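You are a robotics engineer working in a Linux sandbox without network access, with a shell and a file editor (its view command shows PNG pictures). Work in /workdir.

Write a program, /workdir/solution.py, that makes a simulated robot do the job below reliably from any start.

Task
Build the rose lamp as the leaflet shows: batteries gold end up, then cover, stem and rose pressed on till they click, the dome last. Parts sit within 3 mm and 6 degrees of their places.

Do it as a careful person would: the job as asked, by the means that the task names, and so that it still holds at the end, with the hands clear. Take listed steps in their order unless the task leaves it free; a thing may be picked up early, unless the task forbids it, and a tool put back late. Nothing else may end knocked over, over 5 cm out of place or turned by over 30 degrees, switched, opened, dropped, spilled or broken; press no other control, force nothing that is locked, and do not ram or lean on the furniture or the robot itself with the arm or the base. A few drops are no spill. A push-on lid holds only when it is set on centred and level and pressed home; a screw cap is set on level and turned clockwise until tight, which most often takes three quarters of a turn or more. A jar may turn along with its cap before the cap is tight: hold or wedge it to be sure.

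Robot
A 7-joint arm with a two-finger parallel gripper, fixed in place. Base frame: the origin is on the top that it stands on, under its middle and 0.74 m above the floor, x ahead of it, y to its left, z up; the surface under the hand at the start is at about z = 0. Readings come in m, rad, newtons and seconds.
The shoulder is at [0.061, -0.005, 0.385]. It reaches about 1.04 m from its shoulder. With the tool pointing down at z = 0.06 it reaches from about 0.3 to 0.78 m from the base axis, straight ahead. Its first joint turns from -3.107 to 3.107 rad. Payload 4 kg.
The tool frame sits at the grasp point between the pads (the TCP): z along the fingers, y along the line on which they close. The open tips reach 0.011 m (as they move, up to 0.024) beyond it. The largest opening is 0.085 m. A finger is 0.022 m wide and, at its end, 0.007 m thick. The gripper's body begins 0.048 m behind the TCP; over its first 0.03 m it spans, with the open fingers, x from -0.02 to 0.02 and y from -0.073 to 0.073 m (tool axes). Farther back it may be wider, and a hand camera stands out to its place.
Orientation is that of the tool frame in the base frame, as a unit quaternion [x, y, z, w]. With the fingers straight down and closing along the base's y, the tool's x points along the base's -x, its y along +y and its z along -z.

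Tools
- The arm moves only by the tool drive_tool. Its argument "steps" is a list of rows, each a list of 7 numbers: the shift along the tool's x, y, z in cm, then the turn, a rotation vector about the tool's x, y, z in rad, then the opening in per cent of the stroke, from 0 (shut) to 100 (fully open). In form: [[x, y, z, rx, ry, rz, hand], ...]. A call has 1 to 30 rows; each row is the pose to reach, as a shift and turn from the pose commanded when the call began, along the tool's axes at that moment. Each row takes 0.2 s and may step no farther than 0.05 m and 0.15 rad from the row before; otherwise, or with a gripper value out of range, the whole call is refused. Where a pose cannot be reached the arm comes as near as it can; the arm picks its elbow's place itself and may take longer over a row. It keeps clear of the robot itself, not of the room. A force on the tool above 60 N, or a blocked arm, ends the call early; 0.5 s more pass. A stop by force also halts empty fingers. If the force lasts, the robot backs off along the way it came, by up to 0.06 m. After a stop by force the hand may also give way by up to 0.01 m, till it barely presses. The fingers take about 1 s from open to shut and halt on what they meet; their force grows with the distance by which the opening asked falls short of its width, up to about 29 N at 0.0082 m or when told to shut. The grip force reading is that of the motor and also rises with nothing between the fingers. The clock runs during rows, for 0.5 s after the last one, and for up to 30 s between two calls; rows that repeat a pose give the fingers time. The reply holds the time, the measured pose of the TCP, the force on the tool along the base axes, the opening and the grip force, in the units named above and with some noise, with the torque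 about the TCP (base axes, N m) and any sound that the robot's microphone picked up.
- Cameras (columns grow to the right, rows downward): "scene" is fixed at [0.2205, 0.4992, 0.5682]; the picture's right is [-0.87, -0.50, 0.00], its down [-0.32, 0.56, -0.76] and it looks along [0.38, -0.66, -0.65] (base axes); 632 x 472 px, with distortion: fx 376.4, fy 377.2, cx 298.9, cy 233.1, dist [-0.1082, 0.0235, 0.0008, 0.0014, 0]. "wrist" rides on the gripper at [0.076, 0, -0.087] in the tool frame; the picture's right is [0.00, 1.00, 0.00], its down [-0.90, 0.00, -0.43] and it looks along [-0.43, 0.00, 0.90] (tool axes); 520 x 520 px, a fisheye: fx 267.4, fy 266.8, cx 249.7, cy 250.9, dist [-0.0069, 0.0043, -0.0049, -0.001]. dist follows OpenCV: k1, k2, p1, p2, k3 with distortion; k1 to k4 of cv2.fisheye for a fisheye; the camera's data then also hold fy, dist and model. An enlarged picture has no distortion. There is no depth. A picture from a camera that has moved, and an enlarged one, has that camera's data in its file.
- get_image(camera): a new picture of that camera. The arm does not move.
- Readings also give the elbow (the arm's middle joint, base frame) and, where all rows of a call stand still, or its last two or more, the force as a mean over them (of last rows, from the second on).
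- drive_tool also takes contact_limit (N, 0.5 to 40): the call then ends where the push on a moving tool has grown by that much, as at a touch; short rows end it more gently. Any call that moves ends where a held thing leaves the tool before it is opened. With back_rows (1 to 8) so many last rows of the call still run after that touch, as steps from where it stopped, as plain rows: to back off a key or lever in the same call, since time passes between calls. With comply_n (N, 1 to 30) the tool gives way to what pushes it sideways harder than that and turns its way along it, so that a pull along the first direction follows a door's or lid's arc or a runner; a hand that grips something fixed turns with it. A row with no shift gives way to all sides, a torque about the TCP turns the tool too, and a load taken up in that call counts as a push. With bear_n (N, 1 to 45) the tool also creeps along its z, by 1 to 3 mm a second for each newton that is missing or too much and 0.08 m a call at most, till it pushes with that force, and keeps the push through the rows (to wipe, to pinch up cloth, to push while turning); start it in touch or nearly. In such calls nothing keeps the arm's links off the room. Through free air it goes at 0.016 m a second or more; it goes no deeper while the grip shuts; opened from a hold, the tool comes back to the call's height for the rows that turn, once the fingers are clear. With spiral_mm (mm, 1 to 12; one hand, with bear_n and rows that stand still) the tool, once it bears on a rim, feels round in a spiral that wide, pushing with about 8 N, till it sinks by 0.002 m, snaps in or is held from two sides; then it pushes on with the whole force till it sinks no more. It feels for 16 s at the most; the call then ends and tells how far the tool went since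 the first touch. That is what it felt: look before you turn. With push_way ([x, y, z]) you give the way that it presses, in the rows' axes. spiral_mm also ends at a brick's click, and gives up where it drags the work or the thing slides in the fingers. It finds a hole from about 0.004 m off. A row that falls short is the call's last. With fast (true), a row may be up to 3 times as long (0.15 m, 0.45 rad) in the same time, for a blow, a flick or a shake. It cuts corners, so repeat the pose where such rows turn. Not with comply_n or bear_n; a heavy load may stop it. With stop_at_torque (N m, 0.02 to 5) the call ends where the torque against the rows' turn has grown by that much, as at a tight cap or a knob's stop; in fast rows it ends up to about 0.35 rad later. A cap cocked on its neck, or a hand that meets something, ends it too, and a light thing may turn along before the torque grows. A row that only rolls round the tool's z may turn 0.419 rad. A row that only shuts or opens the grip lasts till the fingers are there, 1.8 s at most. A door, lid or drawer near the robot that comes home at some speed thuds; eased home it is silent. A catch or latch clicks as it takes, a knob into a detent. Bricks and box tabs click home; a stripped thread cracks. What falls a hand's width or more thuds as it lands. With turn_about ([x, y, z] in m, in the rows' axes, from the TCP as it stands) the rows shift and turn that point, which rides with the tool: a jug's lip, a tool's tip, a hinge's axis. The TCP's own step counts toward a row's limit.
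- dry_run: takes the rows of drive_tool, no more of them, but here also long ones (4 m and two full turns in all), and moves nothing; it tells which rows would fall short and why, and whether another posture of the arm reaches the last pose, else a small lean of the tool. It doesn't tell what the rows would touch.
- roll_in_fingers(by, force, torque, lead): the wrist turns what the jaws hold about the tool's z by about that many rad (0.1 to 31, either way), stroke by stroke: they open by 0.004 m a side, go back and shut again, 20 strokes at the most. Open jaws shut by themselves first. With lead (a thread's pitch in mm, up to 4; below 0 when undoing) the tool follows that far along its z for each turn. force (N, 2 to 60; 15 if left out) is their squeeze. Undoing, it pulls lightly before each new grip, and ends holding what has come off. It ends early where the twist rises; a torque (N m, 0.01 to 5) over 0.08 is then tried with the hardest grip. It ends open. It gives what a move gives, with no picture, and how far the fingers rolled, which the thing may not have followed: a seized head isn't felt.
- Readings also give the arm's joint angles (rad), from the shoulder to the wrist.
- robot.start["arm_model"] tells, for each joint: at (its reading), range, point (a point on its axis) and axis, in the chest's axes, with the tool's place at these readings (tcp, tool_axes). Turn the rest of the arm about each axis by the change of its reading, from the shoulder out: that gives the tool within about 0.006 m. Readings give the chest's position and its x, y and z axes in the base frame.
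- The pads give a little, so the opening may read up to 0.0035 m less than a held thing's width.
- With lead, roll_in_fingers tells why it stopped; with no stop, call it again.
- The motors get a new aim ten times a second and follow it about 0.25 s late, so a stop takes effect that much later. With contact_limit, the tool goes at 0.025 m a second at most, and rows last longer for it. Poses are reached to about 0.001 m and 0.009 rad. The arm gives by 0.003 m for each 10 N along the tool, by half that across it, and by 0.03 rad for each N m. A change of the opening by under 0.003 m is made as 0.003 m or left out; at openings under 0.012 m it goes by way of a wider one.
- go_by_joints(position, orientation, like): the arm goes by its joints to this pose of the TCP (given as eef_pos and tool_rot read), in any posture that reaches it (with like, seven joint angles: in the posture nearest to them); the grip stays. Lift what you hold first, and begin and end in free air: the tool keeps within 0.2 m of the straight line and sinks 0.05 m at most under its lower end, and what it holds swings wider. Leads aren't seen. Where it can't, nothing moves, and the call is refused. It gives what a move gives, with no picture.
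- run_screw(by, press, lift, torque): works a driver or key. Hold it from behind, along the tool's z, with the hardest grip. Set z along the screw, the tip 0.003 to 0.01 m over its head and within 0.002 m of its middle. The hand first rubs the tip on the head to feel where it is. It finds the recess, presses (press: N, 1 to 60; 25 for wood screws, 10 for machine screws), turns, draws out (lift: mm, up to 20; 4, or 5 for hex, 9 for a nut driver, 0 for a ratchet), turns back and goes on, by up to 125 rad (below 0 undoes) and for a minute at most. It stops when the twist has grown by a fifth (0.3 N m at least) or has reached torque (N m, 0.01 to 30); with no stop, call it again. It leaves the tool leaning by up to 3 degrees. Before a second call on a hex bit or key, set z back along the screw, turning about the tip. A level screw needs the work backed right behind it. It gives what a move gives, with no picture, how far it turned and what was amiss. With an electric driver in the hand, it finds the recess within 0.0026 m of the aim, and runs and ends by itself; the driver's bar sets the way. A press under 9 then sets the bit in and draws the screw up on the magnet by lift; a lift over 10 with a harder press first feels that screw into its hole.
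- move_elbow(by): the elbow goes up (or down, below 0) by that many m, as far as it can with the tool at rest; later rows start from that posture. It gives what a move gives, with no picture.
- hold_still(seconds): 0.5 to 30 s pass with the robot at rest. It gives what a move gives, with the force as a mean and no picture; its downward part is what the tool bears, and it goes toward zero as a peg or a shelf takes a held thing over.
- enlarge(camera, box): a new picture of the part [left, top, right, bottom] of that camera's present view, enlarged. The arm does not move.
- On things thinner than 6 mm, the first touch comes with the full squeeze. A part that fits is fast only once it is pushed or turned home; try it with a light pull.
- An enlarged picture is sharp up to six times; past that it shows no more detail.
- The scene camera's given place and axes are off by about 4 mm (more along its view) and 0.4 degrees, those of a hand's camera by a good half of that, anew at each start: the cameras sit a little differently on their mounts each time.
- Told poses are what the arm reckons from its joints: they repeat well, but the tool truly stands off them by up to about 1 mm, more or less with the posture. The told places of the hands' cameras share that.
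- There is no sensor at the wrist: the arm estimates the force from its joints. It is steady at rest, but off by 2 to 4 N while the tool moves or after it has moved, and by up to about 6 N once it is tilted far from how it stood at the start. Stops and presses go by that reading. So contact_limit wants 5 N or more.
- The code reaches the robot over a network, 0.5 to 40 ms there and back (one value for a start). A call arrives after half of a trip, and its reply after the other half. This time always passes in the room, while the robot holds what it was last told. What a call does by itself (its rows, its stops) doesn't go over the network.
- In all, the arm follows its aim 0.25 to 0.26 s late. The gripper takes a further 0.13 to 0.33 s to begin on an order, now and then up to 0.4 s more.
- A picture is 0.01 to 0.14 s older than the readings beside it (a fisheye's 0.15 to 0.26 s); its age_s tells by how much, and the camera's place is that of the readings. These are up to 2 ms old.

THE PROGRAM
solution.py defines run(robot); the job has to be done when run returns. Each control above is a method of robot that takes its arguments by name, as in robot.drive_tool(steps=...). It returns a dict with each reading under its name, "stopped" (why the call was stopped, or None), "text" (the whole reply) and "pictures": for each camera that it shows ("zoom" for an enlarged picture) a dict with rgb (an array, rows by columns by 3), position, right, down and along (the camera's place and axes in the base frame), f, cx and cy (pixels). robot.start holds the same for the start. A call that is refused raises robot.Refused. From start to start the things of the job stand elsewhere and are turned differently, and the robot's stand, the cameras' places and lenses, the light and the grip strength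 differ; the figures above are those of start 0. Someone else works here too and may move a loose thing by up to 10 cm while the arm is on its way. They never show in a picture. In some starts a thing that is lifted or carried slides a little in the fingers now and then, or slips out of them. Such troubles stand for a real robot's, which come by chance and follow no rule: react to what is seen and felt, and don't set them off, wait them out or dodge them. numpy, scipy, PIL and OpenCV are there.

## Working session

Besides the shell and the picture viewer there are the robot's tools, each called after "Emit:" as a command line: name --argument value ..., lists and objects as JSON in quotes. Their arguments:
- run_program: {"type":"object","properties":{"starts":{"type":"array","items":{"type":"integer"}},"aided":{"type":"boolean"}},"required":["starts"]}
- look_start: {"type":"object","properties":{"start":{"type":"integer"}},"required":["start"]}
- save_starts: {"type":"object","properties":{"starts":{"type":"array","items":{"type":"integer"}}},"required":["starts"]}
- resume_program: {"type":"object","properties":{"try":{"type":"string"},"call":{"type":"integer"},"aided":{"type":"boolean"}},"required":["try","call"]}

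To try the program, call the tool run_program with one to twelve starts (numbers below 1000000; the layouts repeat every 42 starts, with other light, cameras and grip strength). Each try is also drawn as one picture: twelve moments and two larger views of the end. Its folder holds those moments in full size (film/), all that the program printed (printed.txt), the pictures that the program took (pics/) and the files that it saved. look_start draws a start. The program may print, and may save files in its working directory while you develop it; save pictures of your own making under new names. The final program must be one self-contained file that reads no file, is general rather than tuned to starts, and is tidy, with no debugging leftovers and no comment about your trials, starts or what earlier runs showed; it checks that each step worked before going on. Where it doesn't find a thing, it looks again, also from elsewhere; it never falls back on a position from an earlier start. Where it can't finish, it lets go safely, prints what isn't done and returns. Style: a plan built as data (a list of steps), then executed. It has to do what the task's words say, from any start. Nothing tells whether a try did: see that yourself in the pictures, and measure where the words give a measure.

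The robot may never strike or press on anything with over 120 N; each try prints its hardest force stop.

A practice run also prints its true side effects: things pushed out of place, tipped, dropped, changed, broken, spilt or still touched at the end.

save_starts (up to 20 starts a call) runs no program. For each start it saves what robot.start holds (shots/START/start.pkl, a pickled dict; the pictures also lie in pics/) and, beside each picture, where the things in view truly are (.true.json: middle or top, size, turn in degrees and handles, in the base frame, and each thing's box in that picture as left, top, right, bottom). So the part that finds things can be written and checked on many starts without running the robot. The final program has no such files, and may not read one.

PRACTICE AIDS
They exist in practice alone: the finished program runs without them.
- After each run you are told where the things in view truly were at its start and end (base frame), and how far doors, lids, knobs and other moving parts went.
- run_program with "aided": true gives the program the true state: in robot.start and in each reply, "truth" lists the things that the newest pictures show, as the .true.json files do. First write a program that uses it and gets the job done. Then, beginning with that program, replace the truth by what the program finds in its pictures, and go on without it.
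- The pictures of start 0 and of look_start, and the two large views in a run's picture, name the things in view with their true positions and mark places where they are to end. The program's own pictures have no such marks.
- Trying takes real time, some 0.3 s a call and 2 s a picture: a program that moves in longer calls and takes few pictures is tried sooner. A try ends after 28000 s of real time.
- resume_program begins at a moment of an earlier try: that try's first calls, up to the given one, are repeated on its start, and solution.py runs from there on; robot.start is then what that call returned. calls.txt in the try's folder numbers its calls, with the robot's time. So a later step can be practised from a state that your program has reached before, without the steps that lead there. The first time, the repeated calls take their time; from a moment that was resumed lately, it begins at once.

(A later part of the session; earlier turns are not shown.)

```bash
cd /workdir && ls && wc -l src/*.py && cat src/a_geom.py src/b_arm.py src/c_cam.py
```

```text
__pycache__
build.sh
dev
pics
runs
sheet.py
shots
solution.py
src
start0
tab.py
tmp
  168 src/a_geom.py
  232 src/b_arm.py
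  151 src/c_cam.py
  173 src/d_shape.py
  108 src/e_kit.py
  166 src/f_find.py
  183 src/g_room.py
  134 src/h_plan.py
  248 src/i_scout.py
  326 src/j_job.py
 1889 total
"""Builds the rose lamp: finds the parts with the wrist camera and fits them as the leaflet shows."""
from collections import namedtuple
from functools import lru_cache
from itertools import product, takewhile

import cv2
import numpy as np
from scipy.spatial.transform import Rotation

rad = np.radians
UP = np.array([0.0, 0.0, 1.0])


class Trouble(Exception):
    """A step did not work out; it may be tried again."""


class Blocked(Trouble):
    """The arm can't get to where it is sent."""


# ---------------------------------------------------------------- geometry

def unit(v):
    v = np.asarray(v, float)
    return v / np.maximum(np.linalg.norm(v, axis=-1, keepdims=True), 1e-12)


def wrap(angle):
    return (angle + np.pi) % (2 * np.pi) - np.pi


def spin(vector):
    return Rotation.from_rotvec(vector).as_matrix()


def turn_of(matrix):
    return Rotation.from_matrix(matrix).as_rotvec()


def rot_y(a):
    return np.array([[np.cos(a), 0, np.sin(a)], [0, 1, 0], [-np.sin(a), 0, np.cos(a)]])


def rot_z(a):
    return np.array([[np.cos(a), -np.sin(a), 0], [np.sin(a), np.cos(a), 0], [0, 0, 1]])


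def level(heading):
    return np.array([np.cos(heading), np.sin(heading), 0.0])


def angle_between(a, b):
    return float(np.arccos(np.clip(unit(a) @ unit(b), -1, 1)))


def swing(a, b):
    """The shortest rotation that takes direction a to direction b."""
    axis = np.cross(a, b)
    if np.linalg.norm(axis) < 1e-9:
        axis = np.cross(a, [0.6, 0.8, 0.0])
    return spin(unit(axis) * angle_between(a, b))


def aim(heading, pitch=0.0, roll=0.0):
    """Tool axes. The camera faces the heading; pitch swings the fingers from straight down
    toward the heading and roll swings them to its left."""
    return rot_z(heading) @ rot_y(-pitch) @ spin([roll, 0, 0]) @ np.diag([-1.0, 1.0, -1.0])


class Pose:
    """A place p and axes R (columns)."""

    def __init__(self, p, R=None):
        self.p = np.array(p, float)
        self.R = np.eye(3) if R is None else np.array(R, float)

    def __matmul__(self, other):
        return Pose(self.at(other.p), self.R @ other.R)

    def at(self, points):
        return np.asarray(points, float) @ self.R.T + self.p

    def inv(self):
        return Pose(-self.R.T @ self.p, self.R.T)

    def moved(self, shift):
        return Pose(self.p + shift, self.R)

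    def raised(self, height):
        return self.moved(height * UP)

    @property
    def axis(self):
        return self.R[:, 2]

    @property
    def yaw(self):
        return float(np.arctan2(self.R[1, 0], self.R[0, 0]))


ORIGIN = Pose([0, 0, 0])


def line(a, b, stride=0.03, twist=0.12):
    """Evenly spaced poses from a (left out) to b."""
    turn = turn_of(a.R.T @ b.R)
    n = int(max(1, np.ceil(np.linalg.norm(b.p - a.p) / stride), np.ceil(np.linalg.norm(turn) / twist)))
    return [Pose(a.p + (b.p - a.p) * k / n, a.R @ spin(turn * k / n)) for k in range(1, n + 1)]


def spread(spots, apart):
    """Those of the spots that lie this far from all that were taken before them."""
    taken = []
    for spot in spots:
        if all(np.linalg.norm((spot - other)[:2]) > apart for other in taken):
            taken.append(spot)
    return taken


def solid(pose, low, high, rounded=False):
    """A block, or a cylinder along z, from low to high in the axes of a pose.
    It is kept as slabs: rows of a normal, the offset of the middle and half the thickness."""
    half = np.abs(np.subtract(high, low)) / 2
    normals, halves = np.eye(3), half
    if rounded:
        normals = np.array([level(t) for t in np.arange(6) * np.pi / 6] + [UP])
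        halves = [half[0]] * 6 + [half[2]]
    normals = normals @ pose.R.T
    return np.column_stack([normals, normals @ pose.at(np.add(low, high) / 2), halves])


def skin(front, back, step, rounded=False):
    """Points on a tapering block, or a cone, between two rectangles (x from, x to, y from, y to, z)."""
    front, back = np.array(front, float), np.array(back, float)
    points = []
    for x0, x1, y0, y1, z in np.linspace(front, back, 1 + int(np.ceil(abs(front[4] - back[4]) / step))):
        u, v = (a.ravel() for a in np.meshgrid(*[np.linspace(-1, 1, 1 + int(np.ceil(abs(size) / step)))
                                                 for size in (x1 - x0, y1 - y0)]))
        out = np.maximum(np.abs(u), np.abs(v))
        if rounded:
            u, v = np.array([u, v]) * out / np.maximum(np.hypot(u, v), 1e-9)
        layer = np.column_stack([x0 + (x1 - x0) * (u + 1) / 2, y0 + (y1 - y0) * (v + 1) / 2, np.full(len(u), z)])
        points.append(layer[out == 1] if points else layer)
    return np.vstack(points)


class Solids:
    """Several solids, to keep away from or to be hidden by."""

    def __init__(self, solids):
        slabs = np.array([np.resize(s, (7, 5)) for s in solids], np.float32)
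        self.normals, self.offsets, self.halves = slabs[..., :3], slabs[..., 3:4], slabs[..., 4:]

    def gap(self, points):
        """How far each point is from the nearest solid, at the least."""
        outside = self.normals @ points.T.astype(np.float32)
        outside -= self.offsets
        np.abs(outside, out=outside)
        outside -= self.halves
        return outside.max(axis=1).min(axis=0)

    def hide(self, eye, points, margin=0.0008):
        """Which points lie in or behind a solid as seen from the eye."""
        start, way = self.normals @ eye[:, None] - self.offsets, self.normals @ (points - eye).T + 1e-12
        a, b = (-self.halves - margin - start) / way, (self.halves + margin - start) / way
        enter, leave = np.minimum(a, b).max(axis=1), np.maximum(a, b).min(axis=1)
        return np.any((enter < leave) & (enter < 1) & (enter > 0), axis=0)


# ---------------------------------------------------------------- the arm

STROKE = 0.085
PAD = 0.011  # half the width of a finger
CAMERA = Pose([0.076, 0, -0.087], rot_y(-np.arcsin(0.43)) @ rot_z(np.pi / 2))


def tip_reach(opening):
    """How far the fingertips reach beyond the TCP; they swing forward as they shut."""
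    return np.sqrt(0.0575 ** 2 - (opening / 2 - 0.0057) ** 2) - 0.0333


def hand_blocks(opening):
    """What the camera sees of the fingers and the palm, as blocks in the tool's axes."""
    y, z = opening / 2, tip_reach(opening)
    links = ((PAD, 0.007, 0.0, 0.038), (0.009, 0.014, 0.006, 0.04), (0.015, 0.031, 0.036, 0.06))
    blocks = [((-x, side * y, z - far), (x, side * (y + thick), z - near))
              for side in (-1, 1) for x, thick, near, far in links]
    return blocks + [((-0.02, -0.073, -0.095), (0.02, 0.073, -0.048))]


@lru_cache(maxsize=None)
def hand_points(opening):
    """Points on the hand, its camera and the wrist, and the room that each of them needs (drawn in mm)."""
    y, z = 500 * opening, 1000 * tip_reach(opening)
    wide = 63 + 0.25 * y
    finger = [(skin((-11, 11, y, y + 7, z), (-11, 11, y, y + 7, z - 38), 5), 0),
              (skin((-7.5, 7.5, y + 7, y + 13, z - 6.5), (-13.5, 13.5, y + 7, y + 32, z - 45), 6), 0),
              (skin((-14, 14, y, y + 32, z - 45), (-20, 20, 0, wide, -70), 9), 1),
              (skin((-20, 20, 0, wide, -70), (-20, 20, 0, wide - 8, -88), 10), 1)]
    parts = finger + [(points * [1, -1, 1], room) for points, room in finger] + [
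        (skin((-12, 12, -20, 20, -48), (-38, 38, -40, 40, -100), 9, True), 1),
        (skin((-38, 38, -38, 38, -100), (-38, 38, -38, 38, -200), 14, True), 3),
        (skin((-42, 42, -42, 42, -200), (-50, 50, -50, 50, -360), 22, True), 8),
        (skin((-55, -30, -18, 18, -84), (-55, -30, -18, 18, -121), 10), 1),
        (skin((72, 90, -15, 15, -83), (58, 98, -15, 15, -100), 9), 2),
        (skin((50, 98, -15, 15, -105), (33, 85, -15, 15, -125), 12), 2),
        (skin((33, 79, -46, 46, -132), (33, 79, -46, 46, -173), 14), 3)]
    return (np.vstack([points for points, _ in parts]) / 1000,
            np.concatenate([np.full(len(points), room / 1000) for points, room in parts]))


class Chain:
    """Closed-form kinematics of the arm with its elbow straight up."""

    def __init__(self, start):
        model = start["arm_model"]
        points = np.array(model["point"])
        self.shoulder = np.array(start["chest position"]) + [points[0][0], points[0][1], 0.0]
        self.upper = np.linalg.norm(points[3] - points[1])
        self.fore = np.linalg.norm(points[5] - points[3])
        self.hand = np.linalg.norm(np.array(model["tcp"]) - points[5])
        self.low, self.high = np.array(model["range"]).T

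    def pose(self, q):
        R = rot_z(q[0]) @ rot_y(q[1])
        p = self.shoulder + self.upper * R[:, 2]
        R = R @ rot_z(-q[2]) @ rot_y(q[3])
        p = p + self.fore * R[:, 2]
        R = R @ rot_z(-q[4]) @ rot_y(q[5]) @ rot_z(np.pi - q[6])
        return Pose(p + self.hand * R[:, 2], R)

    def joints(self, pose):
        """Joint angles for a tool pose, or None beyond the reach."""
        w = pose.p - self.hand * pose.axis - self.shoulder
        far = np.linalg.norm(w)
        bend = (far ** 2 - self.upper ** 2 - self.fore ** 2) / (2 * self.upper * self.fore)
        if abs(bend) >= 1:
            return None
        q1, q4 = np.arctan2(w[1], w[0]), np.arccos(bend)
        q2 = np.arccos(w[2] / far) - np.arctan2(self.fore * np.sin(q4), self.upper + self.fore * bend)
        M = (rot_z(q1) @ rot_y(q2 + q4)).T @ pose.R
        return np.array([q1, q2, 0.0, q4, -np.arctan2(M[1, 2], M[0, 2]), np.arccos(np.clip(M[2, 2], -1, 1)),
                         wrap(np.pi - np.arctan2(M[2, 1], -M[2, 0]))])

    def stretch(self, pose):
        """The share of the arm's length that a pose takes."""
        return np.linalg.norm(pose.p - self.hand * pose.axis - self.shoulder) / (self.upper + self.fore)

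    def ease(self, pose):
        """How far (rad) a pose is from the ends of the joints and from singular postures."""
        q = self.joints(pose)
        if q is None:
            return -1.0
        wrist = pose.p - self.hand * pose.axis - self.shoulder
        return min(np.min(q - self.low), np.min(self.high - q), q[3] - 0.25, q[5] - 0.15, 2.2 - abs(q[4]),
                   1.9 - abs(q[0]), 5 * (np.hypot(*wrist[:2]) - 0.2))

    def elbow(self, q):
        return self.shoulder + self.upper * (rot_z(q[0]) @ rot_y(q[1]))[:, 2]

    def forearm(self, pose):
        """Points from the elbow to the wrist."""
        return np.linspace(self.elbow(self.joints(pose)), pose.p - self.hand * pose.axis, 9)

    def stray(self, q):
        """How far the elbow is from its highest place."""
        upright = self.joints(self.pose(q))
        return 0.0 if upright is None else np.linalg.norm(self.elbow(q) - self.elbow(upright))

    def nearest(self, q, pose):
        """The joint angles in which the arm, moving them as little as it can, gets from q to a pose nearby."""
        def towards(other):
            return np.concatenate([other.p - now.p, turn_of(other.R @ now.R.T)])

        now = self.pose(q)
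        slope = np.column_stack([towards(self.pose(q + 1e-5 * e)) / 1e-5 for e in np.eye(7)])
        return q + np.linalg.pinv(slope, 0.01) @ towards(pose)

    def inward(self, point):
        """The heading from a point to the arm's base."""
        return float(np.arctan2(self.shoulder[1] - point[1], self.shoulder[0] - point[0]))

    def arc(self, a, b, qa=None):
        """Poses from a to b along which the joints turn evenly and the height changes evenly."""
        qa, qb = self.joints(a) if qa is None else qa, self.joints(b)
        if qa is None or qb is None:
            return None
        n = 1 + int(np.abs(qb - qa).max() / 0.25)
        while True:
            shares = np.linspace(0, 1, n + 1)
            path = [self.pose(qa + s * (qb - qa)) for s in shares]
            path = [pose.raised(a.p[2] + s * (b.p[2] - a.p[2]) - pose.p[2]) for s, pose in zip(shares, path)]
            longest = max(max(np.linalg.norm(u.p - v.p) / 0.035, np.linalg.norm(turn_of(u.R.T @ v.R)) / 0.13)
                          for u, v in zip(path, path[1:]))
            if longest <= 1:
                return path[1:]
            n = int(n * longest) + 1


class Arm:
    """Moves the tool through poses and keeps the newest readings."""

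    def __init__(self, robot):
        self.robot = robot
        self.chain = Chain(robot.start)
        self.now = robot.start
        self.asked = STROKE
        self.clicked = False
        self.knocks = 0

    @property
    def pose(self):
        return Pose(self.now["eef_pos"], Rotation.from_quat(self.now["tool_rot"]).as_matrix())

    @property
    def q(self):
        return np.array(self.now["joint angles"])

    @property
    def opening(self):
        return self.now["opening"]

    def take(self, reply):
        """Keeps the readings of a move. Tells why it was stopped, if it was."""
        self.now = reply
        self.clicked |= any(sound in str(reply.get("heard")) for sound in ("snap", "click"))
        if "left the tool" in (reply["stopped"] or ""):
            raise Trouble("the part slipped out of the fingers")
        return reply["stopped"]

    def drive(self, poses, **options):
        """One call through the poses."""
        back = self.pose.inv()
        hand = float(np.clip(100 * self.asked / STROKE, 0, 100))
        steps = [[*map(float, 100 * step.p), *map(float, turn_of(step.R)), hand] for step in (back @ p for p in poses)]
        return self.take(self.robot.drive_tool(steps=steps, **options))

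    def follow(self, path):
        """Drives through the poses, in as few calls as the rows' limits allow.
        Where the arm meets something, it goes back a little."""
        while path:
            here = self.pose
            path = line(here, path[0], 0.048, 0.145) + path[1:]
            n = 1
            while n < min(30, len(path)) and np.linalg.norm(turn_of(here.R.T @ path[n].R)) < 2.9:
                n += 1
            if self.drive(path[:n]):
                why, way = self.now["stopped"], [here] + path[:n]
                reached = np.argmin([np.linalg.norm(pose.at(CAMERA.p) - self.pose.at(CAMERA.p)) for pose in way])
                self.knocks += 1
                self.drive(line(self.pose, way[max(reached - 2, 0)]))
                raise Blocked("the arm was " + why)
            path = path[n:]

    def sweep(self, path, leeway):
        """Follows a path that turns the tool in free air only. The elbow strays as the tool turns, and is
        brought back up before it has strayed farther than the leeway."""
        q, done = self.q, 0
        for k, (pose, after) in enumerate(zip(path, path[1:]), 1):
            q = self.chain.nearest(self.chain.nearest(q, pose), after)
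            if self.chain.stray(q) > leeway and not np.allclose(pose.R, after.R, atol=1e-3):
                self.follow(path[done:k])
                self.raise_elbow()
                q, done = self.q, k
        self.follow(path[done:])

    def go(self, pose, stride=0.03):
        self.follow(line(self.pose, pose, stride) + [pose])

    def settle(self, pose):
        """Goes to a pose nearby as exactly as the arm can."""
        self.go(pose, 0.01)
        for _ in range(3):
            if np.linalg.norm(self.pose.p - pose.p) > 0.0003:
                self.follow([pose] * 2)

    def bear(self, force, **options):
        """Pushes straight down with this force for a while."""
        way = [float(x) for x in -self.pose.R[2]]
        return self.drive([self.pose] * 10, bear_n=force, push_way=way, **options)

    def feel(self, pose, limit, stride):
        """Creeps toward a pose till the push on the tool has grown by the limit. Tells whether it did."""
        path = line(self.pose, pose, stride) + [pose]
        return any(self.drive(path[k:k + 30], contact_limit=limit) for k in range(0, len(path), 30))

    def raise_elbow(self):
        """Brings the elbow back up. The tool swings by a few millimetres meanwhile."""
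        if self.chain.stray(self.q) > 0.08:
            self.take(self.robot.move_elbow(by=0.3))
        upright = self.chain.joints(self.pose)
        if upright is not None and self.chain.stray(self.q) > 0.012:
            self.take(self.robot.go_by_joints(position=self.now["eef_pos"], orientation=self.now["tool_rot"],
                                              like=[float(x) for x in upright]))

    def grip(self, opening):
        self.asked = min(opening, STROKE)
        self.drive([self.pose] * 2)
        return self.opening


# ---------------------------------------------------------------- pictures

def soft(x, width):
    return np.clip(0.5 + x / (2 * width), 0, 1)


def sample(image, pixels):
    pixels = pixels.astype(np.float32)
    return cv2.remap(image, pixels[..., 0], pixels[..., 1], cv2.INTER_LINEAR, borderMode=cv2.BORDER_REPLICATE)


def hues(rgb):
    """For each pixel: log(red / green), log(blue / green) and the brightness, 1 for the lit table."""
    rgb = cv2.GaussianBlur(np.asarray(rgb, np.float32), (0, 0), 0.8) + 4
    light = rgb.max(axis=2) / max(np.percentile(rgb[::4, ::4, 0], 90), 130)
    return np.log(rgb[..., 0] / rgb[..., 1]), np.log(rgb[..., 2] / rgb[..., 1]), light


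def tint_of(rgb):
    """A camera's colour cast, judged by the wooden table."""
    a, b, light = hues(rgb)
    tint = (0.0, 0.0)
    for _ in range(5):
        red, blue = a - 0.12 - tint[0], b + 0.25 - tint[1]
        wood = (np.abs(red) < 0.14) & (np.abs(red - blue) < 0.15) & (light > 0.7)
        if wood.sum() > 200:
            tint = (np.median(a[wood]) - 0.12, np.median(b[wood]) + 0.25)
    return tint


# How much a pixel looks like a colour, from its hues.
COLOURS = {
    "green": lambda a, b, v: soft(np.minimum(-a, 0.02 - b) - 0.07, 0.05) * soft(-a - b - 0.14, 0.06),
    "red": lambda a, b, v: soft(a - 0.75, 0.15) * soft(a - b - 0.6, 0.15) * soft(b + 0.45, 0.15),
    "gold": lambda a, b, v: (soft(-b - 0.5 * a - 0.36, 0.07) * soft(a + 0.03, 0.05) * soft(-b - 1.6 * a, 0.1)
                             * soft(v - 0.3, 0.1)),
    "navy": lambda a, b, v: (soft(0.43 + 1.2 * np.maximum(b - 0.03, 0) - v, 0.07) * soft(b + 0.16, 0.06) * soft(0.2 - a, 0.05)
                             * soft(a + 1.5 * b + 0.15, 0.1)),
    "brown": lambda a, b, v: soft(a - 0.24, 0.06) * soft(0.75 - a, 0.1) * soft(b + 0.55, 0.1) * soft(0.85 - v, 0.1),
    "grey": lambda a, b, v: soft(0.13 - np.abs(a), 0.05) * soft(0.17 - np.abs(b), 0.05) * soft(0.7 - v, 0.1),
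    "hole": lambda a, b, v: soft(0.24 - v, 0.08),
    "dark": lambda a, b, v: soft(0.4 - v, 0.1) * soft(0.17 - np.abs(a), 0.06),
    "board": lambda a, b, v: soft(b - a - 0.01, 0.025) * soft(0.1 - np.abs(b), 0.03) * soft(v - 0.35, 0.08),
    "paper": lambda a, b, v: soft(b + 0.16, 0.04) * soft(a - b - 0.02, 0.03) * soft(v - 0.55, 0.1),
    "table": lambda a, b, v: soft(a - b - 0.26, 0.04) * soft(b + 0.42, 0.05) * soft(0.24 - a, 0.04) * soft(v - 0.35, 0.1),
}


class View:
    """One picture with its camera. For the wrist camera, mount holds the correction of its told place
    (first three numbers) and axes (last three), and opening tells where the fingers hide things."""

    def __init__(self, data, tint=None, mount=None, opening=None):
        self.rgb = np.asarray(data["rgb"])
        self.tint = tint or tint_of(self.rgb)
        u, _, v = np.linalg.svd(np.column_stack([data["right"], data["down"], data["along"]]))
        self.told = Pose(data["position"], u @ v)
        self.mount = mount
        tool = self.told @ CAMERA.inv()
        self.hand = [] if opening is None else [solid(tool, *corners) for corners in hand_blocks(opening)]
        self.f = np.array([data["f"], data.get("fy", data["f"])])
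        self.centre = np.array([data["cx"], data["cy"]])
        self.model = data.get("model")
        self.dist = np.array(data["dist"], float) if self.model else None
        self.size = np.array(self.rgb.shape[1::-1])
        self.maps = {}

    @property
    def pose(self):
        return self.told if self.mount is None else self.told @ Pose(self.mount[:3], spin(self.mount[3:]))

    def pixels(self, points, pose=None):
        pose = pose or self.pose
        v = (np.asarray(points, float) - pose.p) @ pose.R
        if self.model == "fisheye":
            r = np.maximum(np.linalg.norm(v[..., :2], axis=-1, keepdims=True), 1e-12)
            t = np.minimum(np.arctan2(r, v[..., 2:]), 1.45)
            xy = v[..., :2] / r * t * (1 + sum(k * t ** (2 * i + 2) for i, k in enumerate(self.dist)))
        else:
            xy = v[..., :2] / np.maximum(v[..., 2:], 1e-4)
            if self.model:
                square = np.minimum(np.sum(xy ** 2, axis=-1, keepdims=True), 3.0)
                xy = xy * (1 + self.dist[0] * square + self.dist[1] * square ** 2)
        return xy * self.f + self.centre

    def rays(self, pixels):
        xy = (np.asarray(pixels, float) - self.centre) / self.f
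        if self.model == "fisheye":
            r = t = np.maximum(np.linalg.norm(xy, axis=-1, keepdims=True), 1e-12)
            for _ in range(5):
                t = r / (1 + sum(k * t ** (2 * i + 2) for i, k in enumerate(self.dist)))
            v = np.concatenate([xy / r * np.sin(t), np.cos(t)], -1)
        else:
            v = unit(np.concatenate([xy, np.ones_like(xy[..., :1])], -1))
        return v @ self.pose.R.T

    def ground(self, pixels, height):
        """Where the rays through these pixels meet a level plane."""
        rays, eye = self.rays(pixels), self.pose.p
        return eye + rays * (height - eye[2]) / np.minimum(rays[..., 2:], -1e-3)

    def shows(self, pixels, margin=0):
        return np.all((pixels >= margin) & (pixels <= self.size - 1 - margin), axis=-1)

    def colour(self, name):
        """How much each pixel looks like a colour, from 0 to 1."""
        if name not in self.maps:
            a, b, light = hues(self.rgb)
            self.maps[name] = COLOURS[name](a - self.tint[0], b - self.tint[1], light).astype(np.float32)
        return self.maps[name]

    def clear(self):
        """The pixels that show the room, not the hand or the rim of the lens."""
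        if "clear" not in self.maps:
            grid = np.stack(np.meshgrid(*[np.arange(1.5, n, 4) for n in self.size]), -1)
            rays, eye = self.rays(grid).reshape(-1, 3), self.told.p
            clear = rays @ self.told.axis > np.cos(rad(61))
            if self.hand:
                clear &= ~Solids(self.hand).hide(eye, eye + rays, 0.002)
            self.maps["clear"] = cv2.resize(clear.reshape(grid.shape[:2]).astype(np.uint8), self.rgb.shape[1::-1]) > 0
        return self.maps["clear"]


class Eye:
    """The wrist camera. Its pictures lag, so the arm rests a moment before each."""

    def __init__(self, arm):
        self.arm = arm
        self.mount = np.zeros(6)
        self.lens = View(arm.robot.start["pictures"]["wrist"])

    def view(self, data):
        return View(data, self.lens.tint, self.mount, self.arm.opening)

    def whole(self):
        self.arm.follow([self.arm.pose])
        return self.view(self.arm.robot.get_image(camera="wrist")["pictures"]["wrist"])

    def scene(self):
        return View(self.arm.robot.get_image(camera="scene")["pictures"]["scene"])

    def zoom(self, point, radius):
        """An enlarged picture of the ball of this radius round a point."""
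        self.arm.follow([self.arm.pose])
        camera = self.arm.pose @ CAMERA
        half = np.clip(self.lens.f[0] * radius / np.linalg.norm(point - camera.p), 40, 170)
        middle = np.clip(self.lens.pixels(point, camera), half, self.lens.size - 1 - half)
        box = [int(round(x)) for x in (*(middle - half), *(middle + half))]
        return self.view(self.arm.robot.enlarge(camera="wrist", box=box)["pictures"]["zoom"])
```

```bash
cd /workdir && cat src/d_shape.py src/e_kit.py
```

```text
# ---------------------------------------------------------------- shapes and their outlines

def ring(radius, z, at=(0.0, 0.0)):
    t = np.linspace(0, 2 * np.pi, 48, endpoint=False)
    return np.column_stack([at[0] + radius * np.cos(t), at[1] + radius * np.sin(t), np.full(len(t), z)])


def barrel(colour, *profile):
    """A convex solid of revolution from its (radius, height) corners, in mm."""
    return colour, np.vstack([ring(r, z) for r, z in profile]) / 1000, 0


def disc(colour, radius, z, facing=1, at=(0.0, 0.0)):
    """A round mark that is seen from above (facing 1) or from below (-1), in mm."""
    return colour, ring(radius, z, at) / 1000, facing


def block(colour, low, high, facing=0):
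    return colour, np.array(list(product(*zip(low, high)))) / 1000, facing


def sheet(colour, outline):
    """A flat figure in the y-z plane, from one half of its outline, in mm."""
    yz = np.vstack([outline, np.array(outline)[::-1] * [-1, 1]])
    return colour, np.column_stack([np.zeros(len(yz)), yz]) / 1000, None


class Shape:
    """A thing drawn as coloured patches (colour, points, facing), stacked along its z axis.
    A patch is the hull of its points; one with facing None is a flat polygon."""

    def __init__(self, *patches):
        self.colours = np.array([patch[0] for patch in patches] + [""])
        self.vague = np.array([patch[0] not in COLOURS for patch in patches] + [False])
        self.facing = [patch[2] for patch in patches]
        self.points = np.vstack([patch[1] for patch in patches])
        self.first = np.cumsum([0] + [len(patch[1]) for patch in patches])
        self.height = np.array([patch[1][:, 2].mean() for patch in patches])

    def draw(self, pixels, eye_height, size):
        """From its points' pixels: a picture of patch numbers (-1 outside) and each patch's border."""
        pixels = np.clip(pixels, -3000, 3000)
        labels = np.full(size[::-1], -1, np.int16)
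        borders = []
        for k in np.argsort(-np.abs(self.height - eye_height), kind="stable"):
            if self.facing[k] and self.facing[k] * (eye_height - self.height[k]) <= 0:
                continue
            index = np.arange(self.first[k], self.first[k + 1])
            if self.facing[k] is not None:
                index = index[cv2.convexHull(pixels[index].astype(np.float32), returnPoints=False)[:, 0]]
            cv2.fillPoly(labels, [np.round(pixels[index] * 16).astype(np.int32)], int(k), shift=4)
            borders.append((k, index))
        return labels, borders

    def stamp(self, view, pose, floor=0.0):
        """The part of a picture round the thing, as slices, and the patch numbers there."""
        points = pose.at(self.points)
        points[:, 2] = np.maximum(points[:, 2], floor)
        pixels, eye = view.pixels(points), view.pose.p
        margin = 2 + 0.005 * view.f[0] / np.linalg.norm(pose.p - eye)
        low = np.clip(pixels.min(axis=0) - margin, 0, view.size - 1).astype(int)
        high = np.clip(pixels.max(axis=0) + margin + 1, low + 1, view.size).astype(int)
        labels, _ = self.draw(pixels - low, (eye - pose.p) @ pose.axis, tuple(high - low))
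        return (slice(low[1], high[1]), slice(low[0], high[0])), labels

    def outline(self, view, pose, blockers=(), spacing=5.0):
        """Points on the visible borders between colours: their places on the thing, their outward
        normals in the picture and the colours inside and outside."""
        pixels, eye = np.clip(view.pixels(pose.at(self.points)), -3000, 3000), view.pose.p
        labels, borders = self.draw(pixels, (eye - pose.p) @ pose.axis, tuple(view.size))
        rank = np.full(len(self.colours), -1)
        rank[[k for k, _ in borders]] = np.arange(len(borders))
        rows = []
        for k, i in borders:
            j = np.roll(i, -1)
            edge = pixels[j] - pixels[i]
            length = np.linalg.norm(edge, axis=1)
            ends = np.cumsum(length)
            marks = np.arange(spacing / 2, ends[-1], spacing)
            side = np.searchsorted(ends, marks)
            rest = ((ends[side] - marks) / length[side])[:, None]
            sense = np.sign(np.sum(pixels[i, 0] * pixels[j, 1] - pixels[j, 0] * pixels[i, 1]))
            rows.append(np.column_stack([self.points[i[side]] * rest + self.points[j[side]] * (1 - rest),
                                         sense * unit(edge[side][:, ::-1] * [1, -1]), np.full(len(side), k)]))
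        rows = np.vstack(rows)
        at = view.pixels(pose.at(rows[:, :3]))
        keep = view.shows(at, 6)
        if view.hand or blockers:
            keep &= ~Solids([*view.hand, *blockers]).hide(eye, pose.at(rows[:, :3]))
        local, normal, patch, at = rows[keep, :3], rows[keep, 3:5], rows[keep, 5].astype(int), at[keep]
        inner, outer = (labels[tuple(np.round(at + s * normal).astype(int).T[::-1])] for s in (-2, 2))
        keep = (inner == patch) & (self.colours[outer] != self.colours[patch]) & (rank[outer] < rank[patch])
        return local[keep], normal[keep], self.colours[patch[keep]], self.colours[outer[keep]]


def find_edges(view, at, normal, inside, outside, reach):
    """Searches along each normal for the border. Gives its offset in pixels and its strength."""
    width = 2 if reach <= 4 else 4
    steps = np.arange(-reach - width - 1, reach + width + 2, dtype=np.float32)
    tangent = normal[:, ::-1] * [1, -1]
    lines = at[:, None] + steps[None, :, None] * normal[:, None]

    def jump(profile):
        total = np.cumsum(profile, axis=1)
        n = len(steps) - 2 * width
        before = total[:, width - 1:width - 1 + n] - total[:, :n] + profile[:, :n]
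        return (total[:, 2 * width:] - total[:, width:width + n] - before) / width

    rgb = sum(sample(view.rgb, lines + s * tangent[:, None]).astype(np.float32) for s in (-1.5, 0, 1.5)) / 3
    contrast = np.linalg.norm(jump(rgb), axis=2)
    fits = np.zeros(lines.shape[:2], np.float32)
    for names, sign in ((inside, -1), (outside, 1)):
        for name in set(names) & set(COLOURS):
            fits[names == name] += sign * sample(view.colour(name), lines[names == name])
    offsets = steps[width:-width]
    score = (np.clip(jump(fits), -0.1, 1) + 0.15) * np.sqrt(contrast) * np.exp(-0.4 * (offsets / (reach + 1)) ** 2)
    rows = np.arange(len(at))
    best = 1 + np.argmax(score[:, 1:-1], axis=1)
    for _ in range(2):
        near = np.clip(best[:, None] + [-1, 0, 1], 1, len(offsets) - 2)
        best = near[rows, np.argmax(contrast[rows[:, None], near], axis=1)]
    left, peak, right = (contrast[rows, best + s] for s in (-1, 0, 1))
    shift = np.clip(0.5 * (left - right) / np.minimum(left - 2 * peak + right, -1e-3), -1, 1)
    strength = soft(peak - 14, 8) * (peak >= np.maximum(left, right)) * soft(score[rows, best] - 1.2, 1.0)
    return offsets[best] + shift, strength


def fit_outline(shape, pose, views, leeway, frame=None, reach=0.006, blockers=(), mount=None):
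    """Moves a shape till its outline lies on the edges in the pictures.

    leeway tells how far the given pose may be off: shifts along and turns about the axes of the
    frame. With mount, the wrist camera's correction is fitted too, in place.
    Gives the pose and the share of the outline that lies on an edge."""
    frame = frame or Pose(pose.p)
    scale = np.array([*leeway, *([0.003] * 3 + [0.005] * 3 if mount is not None else [])], float)
    x = np.zeros(len(scale))
    if mount is not None:
        x[6:] = mount / scale[6:]

    def place(x):
        step = x * scale
        if mount is not None:
            mount[:] = step[6:]
        return frame @ Pose(step[:3], spin(step[3:6])) @ frame.inv() @ pose

    def misses(x):
        now = place(x)
        return np.concatenate([np.sum((view.pixels(now.at(local)) - goal) * normal, axis=1)
                               for view, local, normal, goal in edges])

    for span in [reach / 2 ** k for k in range(6) if reach / 2 ** k > 0.0006] + [0.0005]:
        now, edges, strength, spread = place(x), [], [], []
        for view in views:
            local, normal, inside, outside = shape.outline(view, now, blockers)
            if len(local):
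                per_metre = view.f[0] / np.linalg.norm(now.at(local.mean(axis=0)) - view.pose.p)
                pixels = int(np.clip(round(span * per_metre), 3, 60))
                at = view.pixels(now.at(local))
                offset, found = find_edges(view, at, normal, inside, outside, pixels)
                edges.append((view, local, normal, at + normal * offset[:, None]))
                strength += list(found)
                spread += [max(0.7, pixels / 5)] * len(found)
        if len(strength) < 12:
            return now, 0.0
        strength, spread = np.array(strength), np.array(spread)
        for widen in (3.0, 1.5, 1.0, 1.0):
            miss = misses(x) / spread
            slope = np.column_stack([(misses(x + 1e-3 * e) / spread - miss) / 1e-3 for e in np.eye(len(x))])
            weight = 0.25 * strength / (1 + (miss / widen) ** 2) ** 1.5
            x = x - np.linalg.solve(slope.T @ (slope * weight[:, None]) + np.eye(len(x)), slope.T @ (weight * miss) + x)
    return place(x), float(np.mean((strength > 0.3) & (np.abs(misses(x)) < 1.5)))


# ---------------------------------------------------------------- the kit (shapes in mm, from each part's foot)

FELT, DECK, BOARD_TOP = 0.034, 0.040, 0.018
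BOARD = np.array([0.1, 0.145, 0.0])  # half its size
BOARD_SHAPE = Shape(*[(colour, skin((-0.1, 0.1, -0.145, 0.145, z), (-0.1, 0.1, -0.145, 0.145, BOARD_TOP), 0.025), 0)
                      for colour, z in (("plywood", 0.0), ("board", BOARD_TOP))])
WELLS = [0.0175 * level(rad(t)) for t in (90, 210, 330)]
SLOTS = [np.array([x, 0.0, 0.0]) for x in (-0.038, 0.038)]

# colours: those that it is found by; the first of them lies round the height `middle`
# bulk:    blocks (half x, half y, from z, to z) and cylinders (radius, from z, to z) that enclose it
# rests:   each way that it can rest: the tilt, the height of its foot, the turn about its own axis
#          and whether it is steady enough to be put down so
# sockets: the depth of the holes that take it, by the height of their rims
Kind = namedtuple("Kind", "count shape colours middle bulk rests sockets grips")
Rest = namedtuple("Rest", "tilt foot turn steady", defaults=[0, True])

# The pads close on a `width` and should touch between the heights `span`. Their tips stay within the
# heights `window` and, coming from the side, pass the axis by `depth` at most. `turn` (degrees about
# the axis) is the closing line's; None closes on the two ends. The fingers lean by `pitch` at least.
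Grip = namedtuple("Grip", "width span window depth turn pitch", defaults=[0, 0])

KIT = {
    "base": Kind(
        1, Shape(barrel("brown", (62, 0), (63, 3), (63, 10), (58, 25.5)), barrel("brown", (47.5, 25.5), (47.5, 34)),
                 disc("green", 47.5, 34), barrel("hole", (26.2, 34), (26.2, 40)), disc("grey", 26.2, 40),
                 *[disc("hole", 7.4, 40.01, 1, 1000 * well[:2]) for well in WELLS],
                 *[block("hole", (1000 * x - 1.6, -5, 34.01), (1000 * x + 1.6, 5, 34.01), 1) for x, _, _ in SLOTS]),
        ("green", "brown"), 34, [(63, 0, 27), (47.5, 27, 34), (26.2, 34, 40)], [Rest(0, 0)], {}, []),
    "dome": Kind(
        1, Shape(barrel("brass", (52, 0), (52, 4)), disc("glass", 49.5, 4), barrel("gold", (5.9, 121), (4.5, 130)),
                 barrel("gold", (8, 130), (10, 132), (10, 141), (8, 143))),
        ("gold",), 134, [(52, 0, 100), (42, 100, 115), (25, 115, 121), (10, 121, 143)], [Rest(0, 0)], {},
        [Grip(20, (131, 142), (125, 200), 20)]),
    "cover": Kind(
        1, Shape(barrel("green", (29.3, 0), (29.3, 26.8), (27.7, 30.6), (24.8, 34), (14, 36.3)),
                 disc("gold", 5.4, 36.4), disc("dark", 26.8, -0.01, -1)),
        ("green", "gold", "dark"), 18, [(30, 0, 37)], [Rest(0, 0), Rest(90, 30), Rest(180, 37)], {},
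        [Grip(60, (8, 28), (10, 30), 20)]),
    "rose": Kind(
        1, Shape(barrel("green", (9, 0), (9, 11)), disc("hole", 2.7, -0.01, -1),
                 barrel("red", (9, 11), (14.5, 13.5), (19.5, 19.5), (21.8, 30), (11, 37), (3, 38))),
        ("red", "green"), 26, [(9, 0, 11), (21.5, 11, 40)],
        [Rest(0, 0), Rest(59, 7.7), Rest(83, 17.5), Rest(128, 35), Rest(180, 40)], {},
        [Grip(43, (22, 34), (17, 38), 18)]),
    "leaf": Kind(
        2, Shape(sheet("green", [(7.2, 22.8), (10.3, 26.6), (14.2, 31.8), (17.3, 37.8), (19.4, 44.3), (20.1, 50.8),
                                 (19.5, 57.8), (17.7, 64.6), (13.6, 72), (6.8, 67.1), (2.4, 61.3), (0, 57.1)]),
                 block("green", (-2, -7, 12), (2, 7, 26)), block("green", (-1.3, -4.6, 0), (1.3, 4.6, 12))),
        ("green",), 43, [(2, 7, 0, 26), (3, 20, 26, 62), (3, 17, 62, 72)],
        [Rest(90, 2), Rest(72, 4.6, 90), Rest(0, 0, steady=False)], {BOARD_TOP: 12, FELT: 12},
        [Grip(2, (52, 62), (52, 200), 20, 90), Grip(40, (44, 56), (25, 200), 1.7),
         Grip(14, (13, 22), (-9, 22), 1.7, pitch=70)]),
    "battery": Kind(
        3, Shape(barrel("navy", (6.5, 0), (7, 0.6), (7, 33)), barrel("gold", (7, 33), (7, 48.6)),
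                 disc("shine", 6.95, 48.6), barrel("steel", (2.6, 49), (2.6, 50.4))),
        ("gold", "navy"), 41, [(7, 0, 50.5)], [Rest(0, 0), Rest(90, 7), Rest(180, 50.5)], {BOARD_TOP: 14, DECK: 34},
        [Grip(14, (37, 49), (37, 200), 5.5), Grip(14, (12, 44), (12, 48), 5.5), Grip(50.5, None, None, 5.5, None)]),
    "stem": Kind(
        1, Shape(barrel("steel", (2.3, 0), (2.9, 0.8), (2.9, 11)), barrel("green", (6, 11), (6, 31), (5.5, 33)),
                 barrel("white", (2.5, 33), (2.5, 42.6), (1.5, 43.8))),
        ("green",), 22, [(3, 0, 11), (6, 11, 33), (2.5, 33, 44)],
        [Rest(90, 6), Rest(0, 0, steady=False), Rest(180, 44, steady=False)], {BOARD_TOP: 11},
        [Grip(12, (16, 32), (17, 200), 4.5), Grip(12, (14, 32), (13.5, 200), 4.5), Grip(12, (14, 32), (13.5, 200), 2.5),
         Grip(44, None, None, 4.5, None)]),
}


class Thing:
    """A part of the kit, its pose and the height of what it rests on."""

    def __init__(self, name, pose, floor=0.0):
        self.name, self.kind, self.pose, self.floor = name, KIT[name], pose, floor
        self.seat = None  # its pose on the base, once it is fitted
        self.views = []  # the close pictures that its pose was measured in
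        self.misses = 0  # how often it was reached for in vain

    @property
    def middle(self):
        return self.pose.at([0, 0, self.kind.middle / 1000])

    @property
    def length(self):
        return self.kind.bulk[-1][-1] / 1000

    @property
    def centre(self):
        return self.pose.at([0, 0, self.length / 2])

    @property
    def radius(self):
        """That of a ball round its centre that holds it."""
        return np.hypot(self.length / 2, max(max(block[:-2]) for block in self.kind.bulk) / 1000)

    def blocks(self):
        for *half, low, high in self.kind.bulk:
            yield (np.array([-half[0], -half[-1], low]) / 1000, np.array([half[0], half[-1], high]) / 1000,
                   len(half) == 1)

    def solids(self):
        return [solid(self.pose, *block) for block in self.blocks()]

    def points(self):
        """Points on its bulk, in its own axes."""
        return np.vstack([skin((-x, x, -y, y, low[2]), (-x, x, -y, y, z), 0.012, rounded)
                          for low, (x, y, z), rounded in self.blocks()])
```

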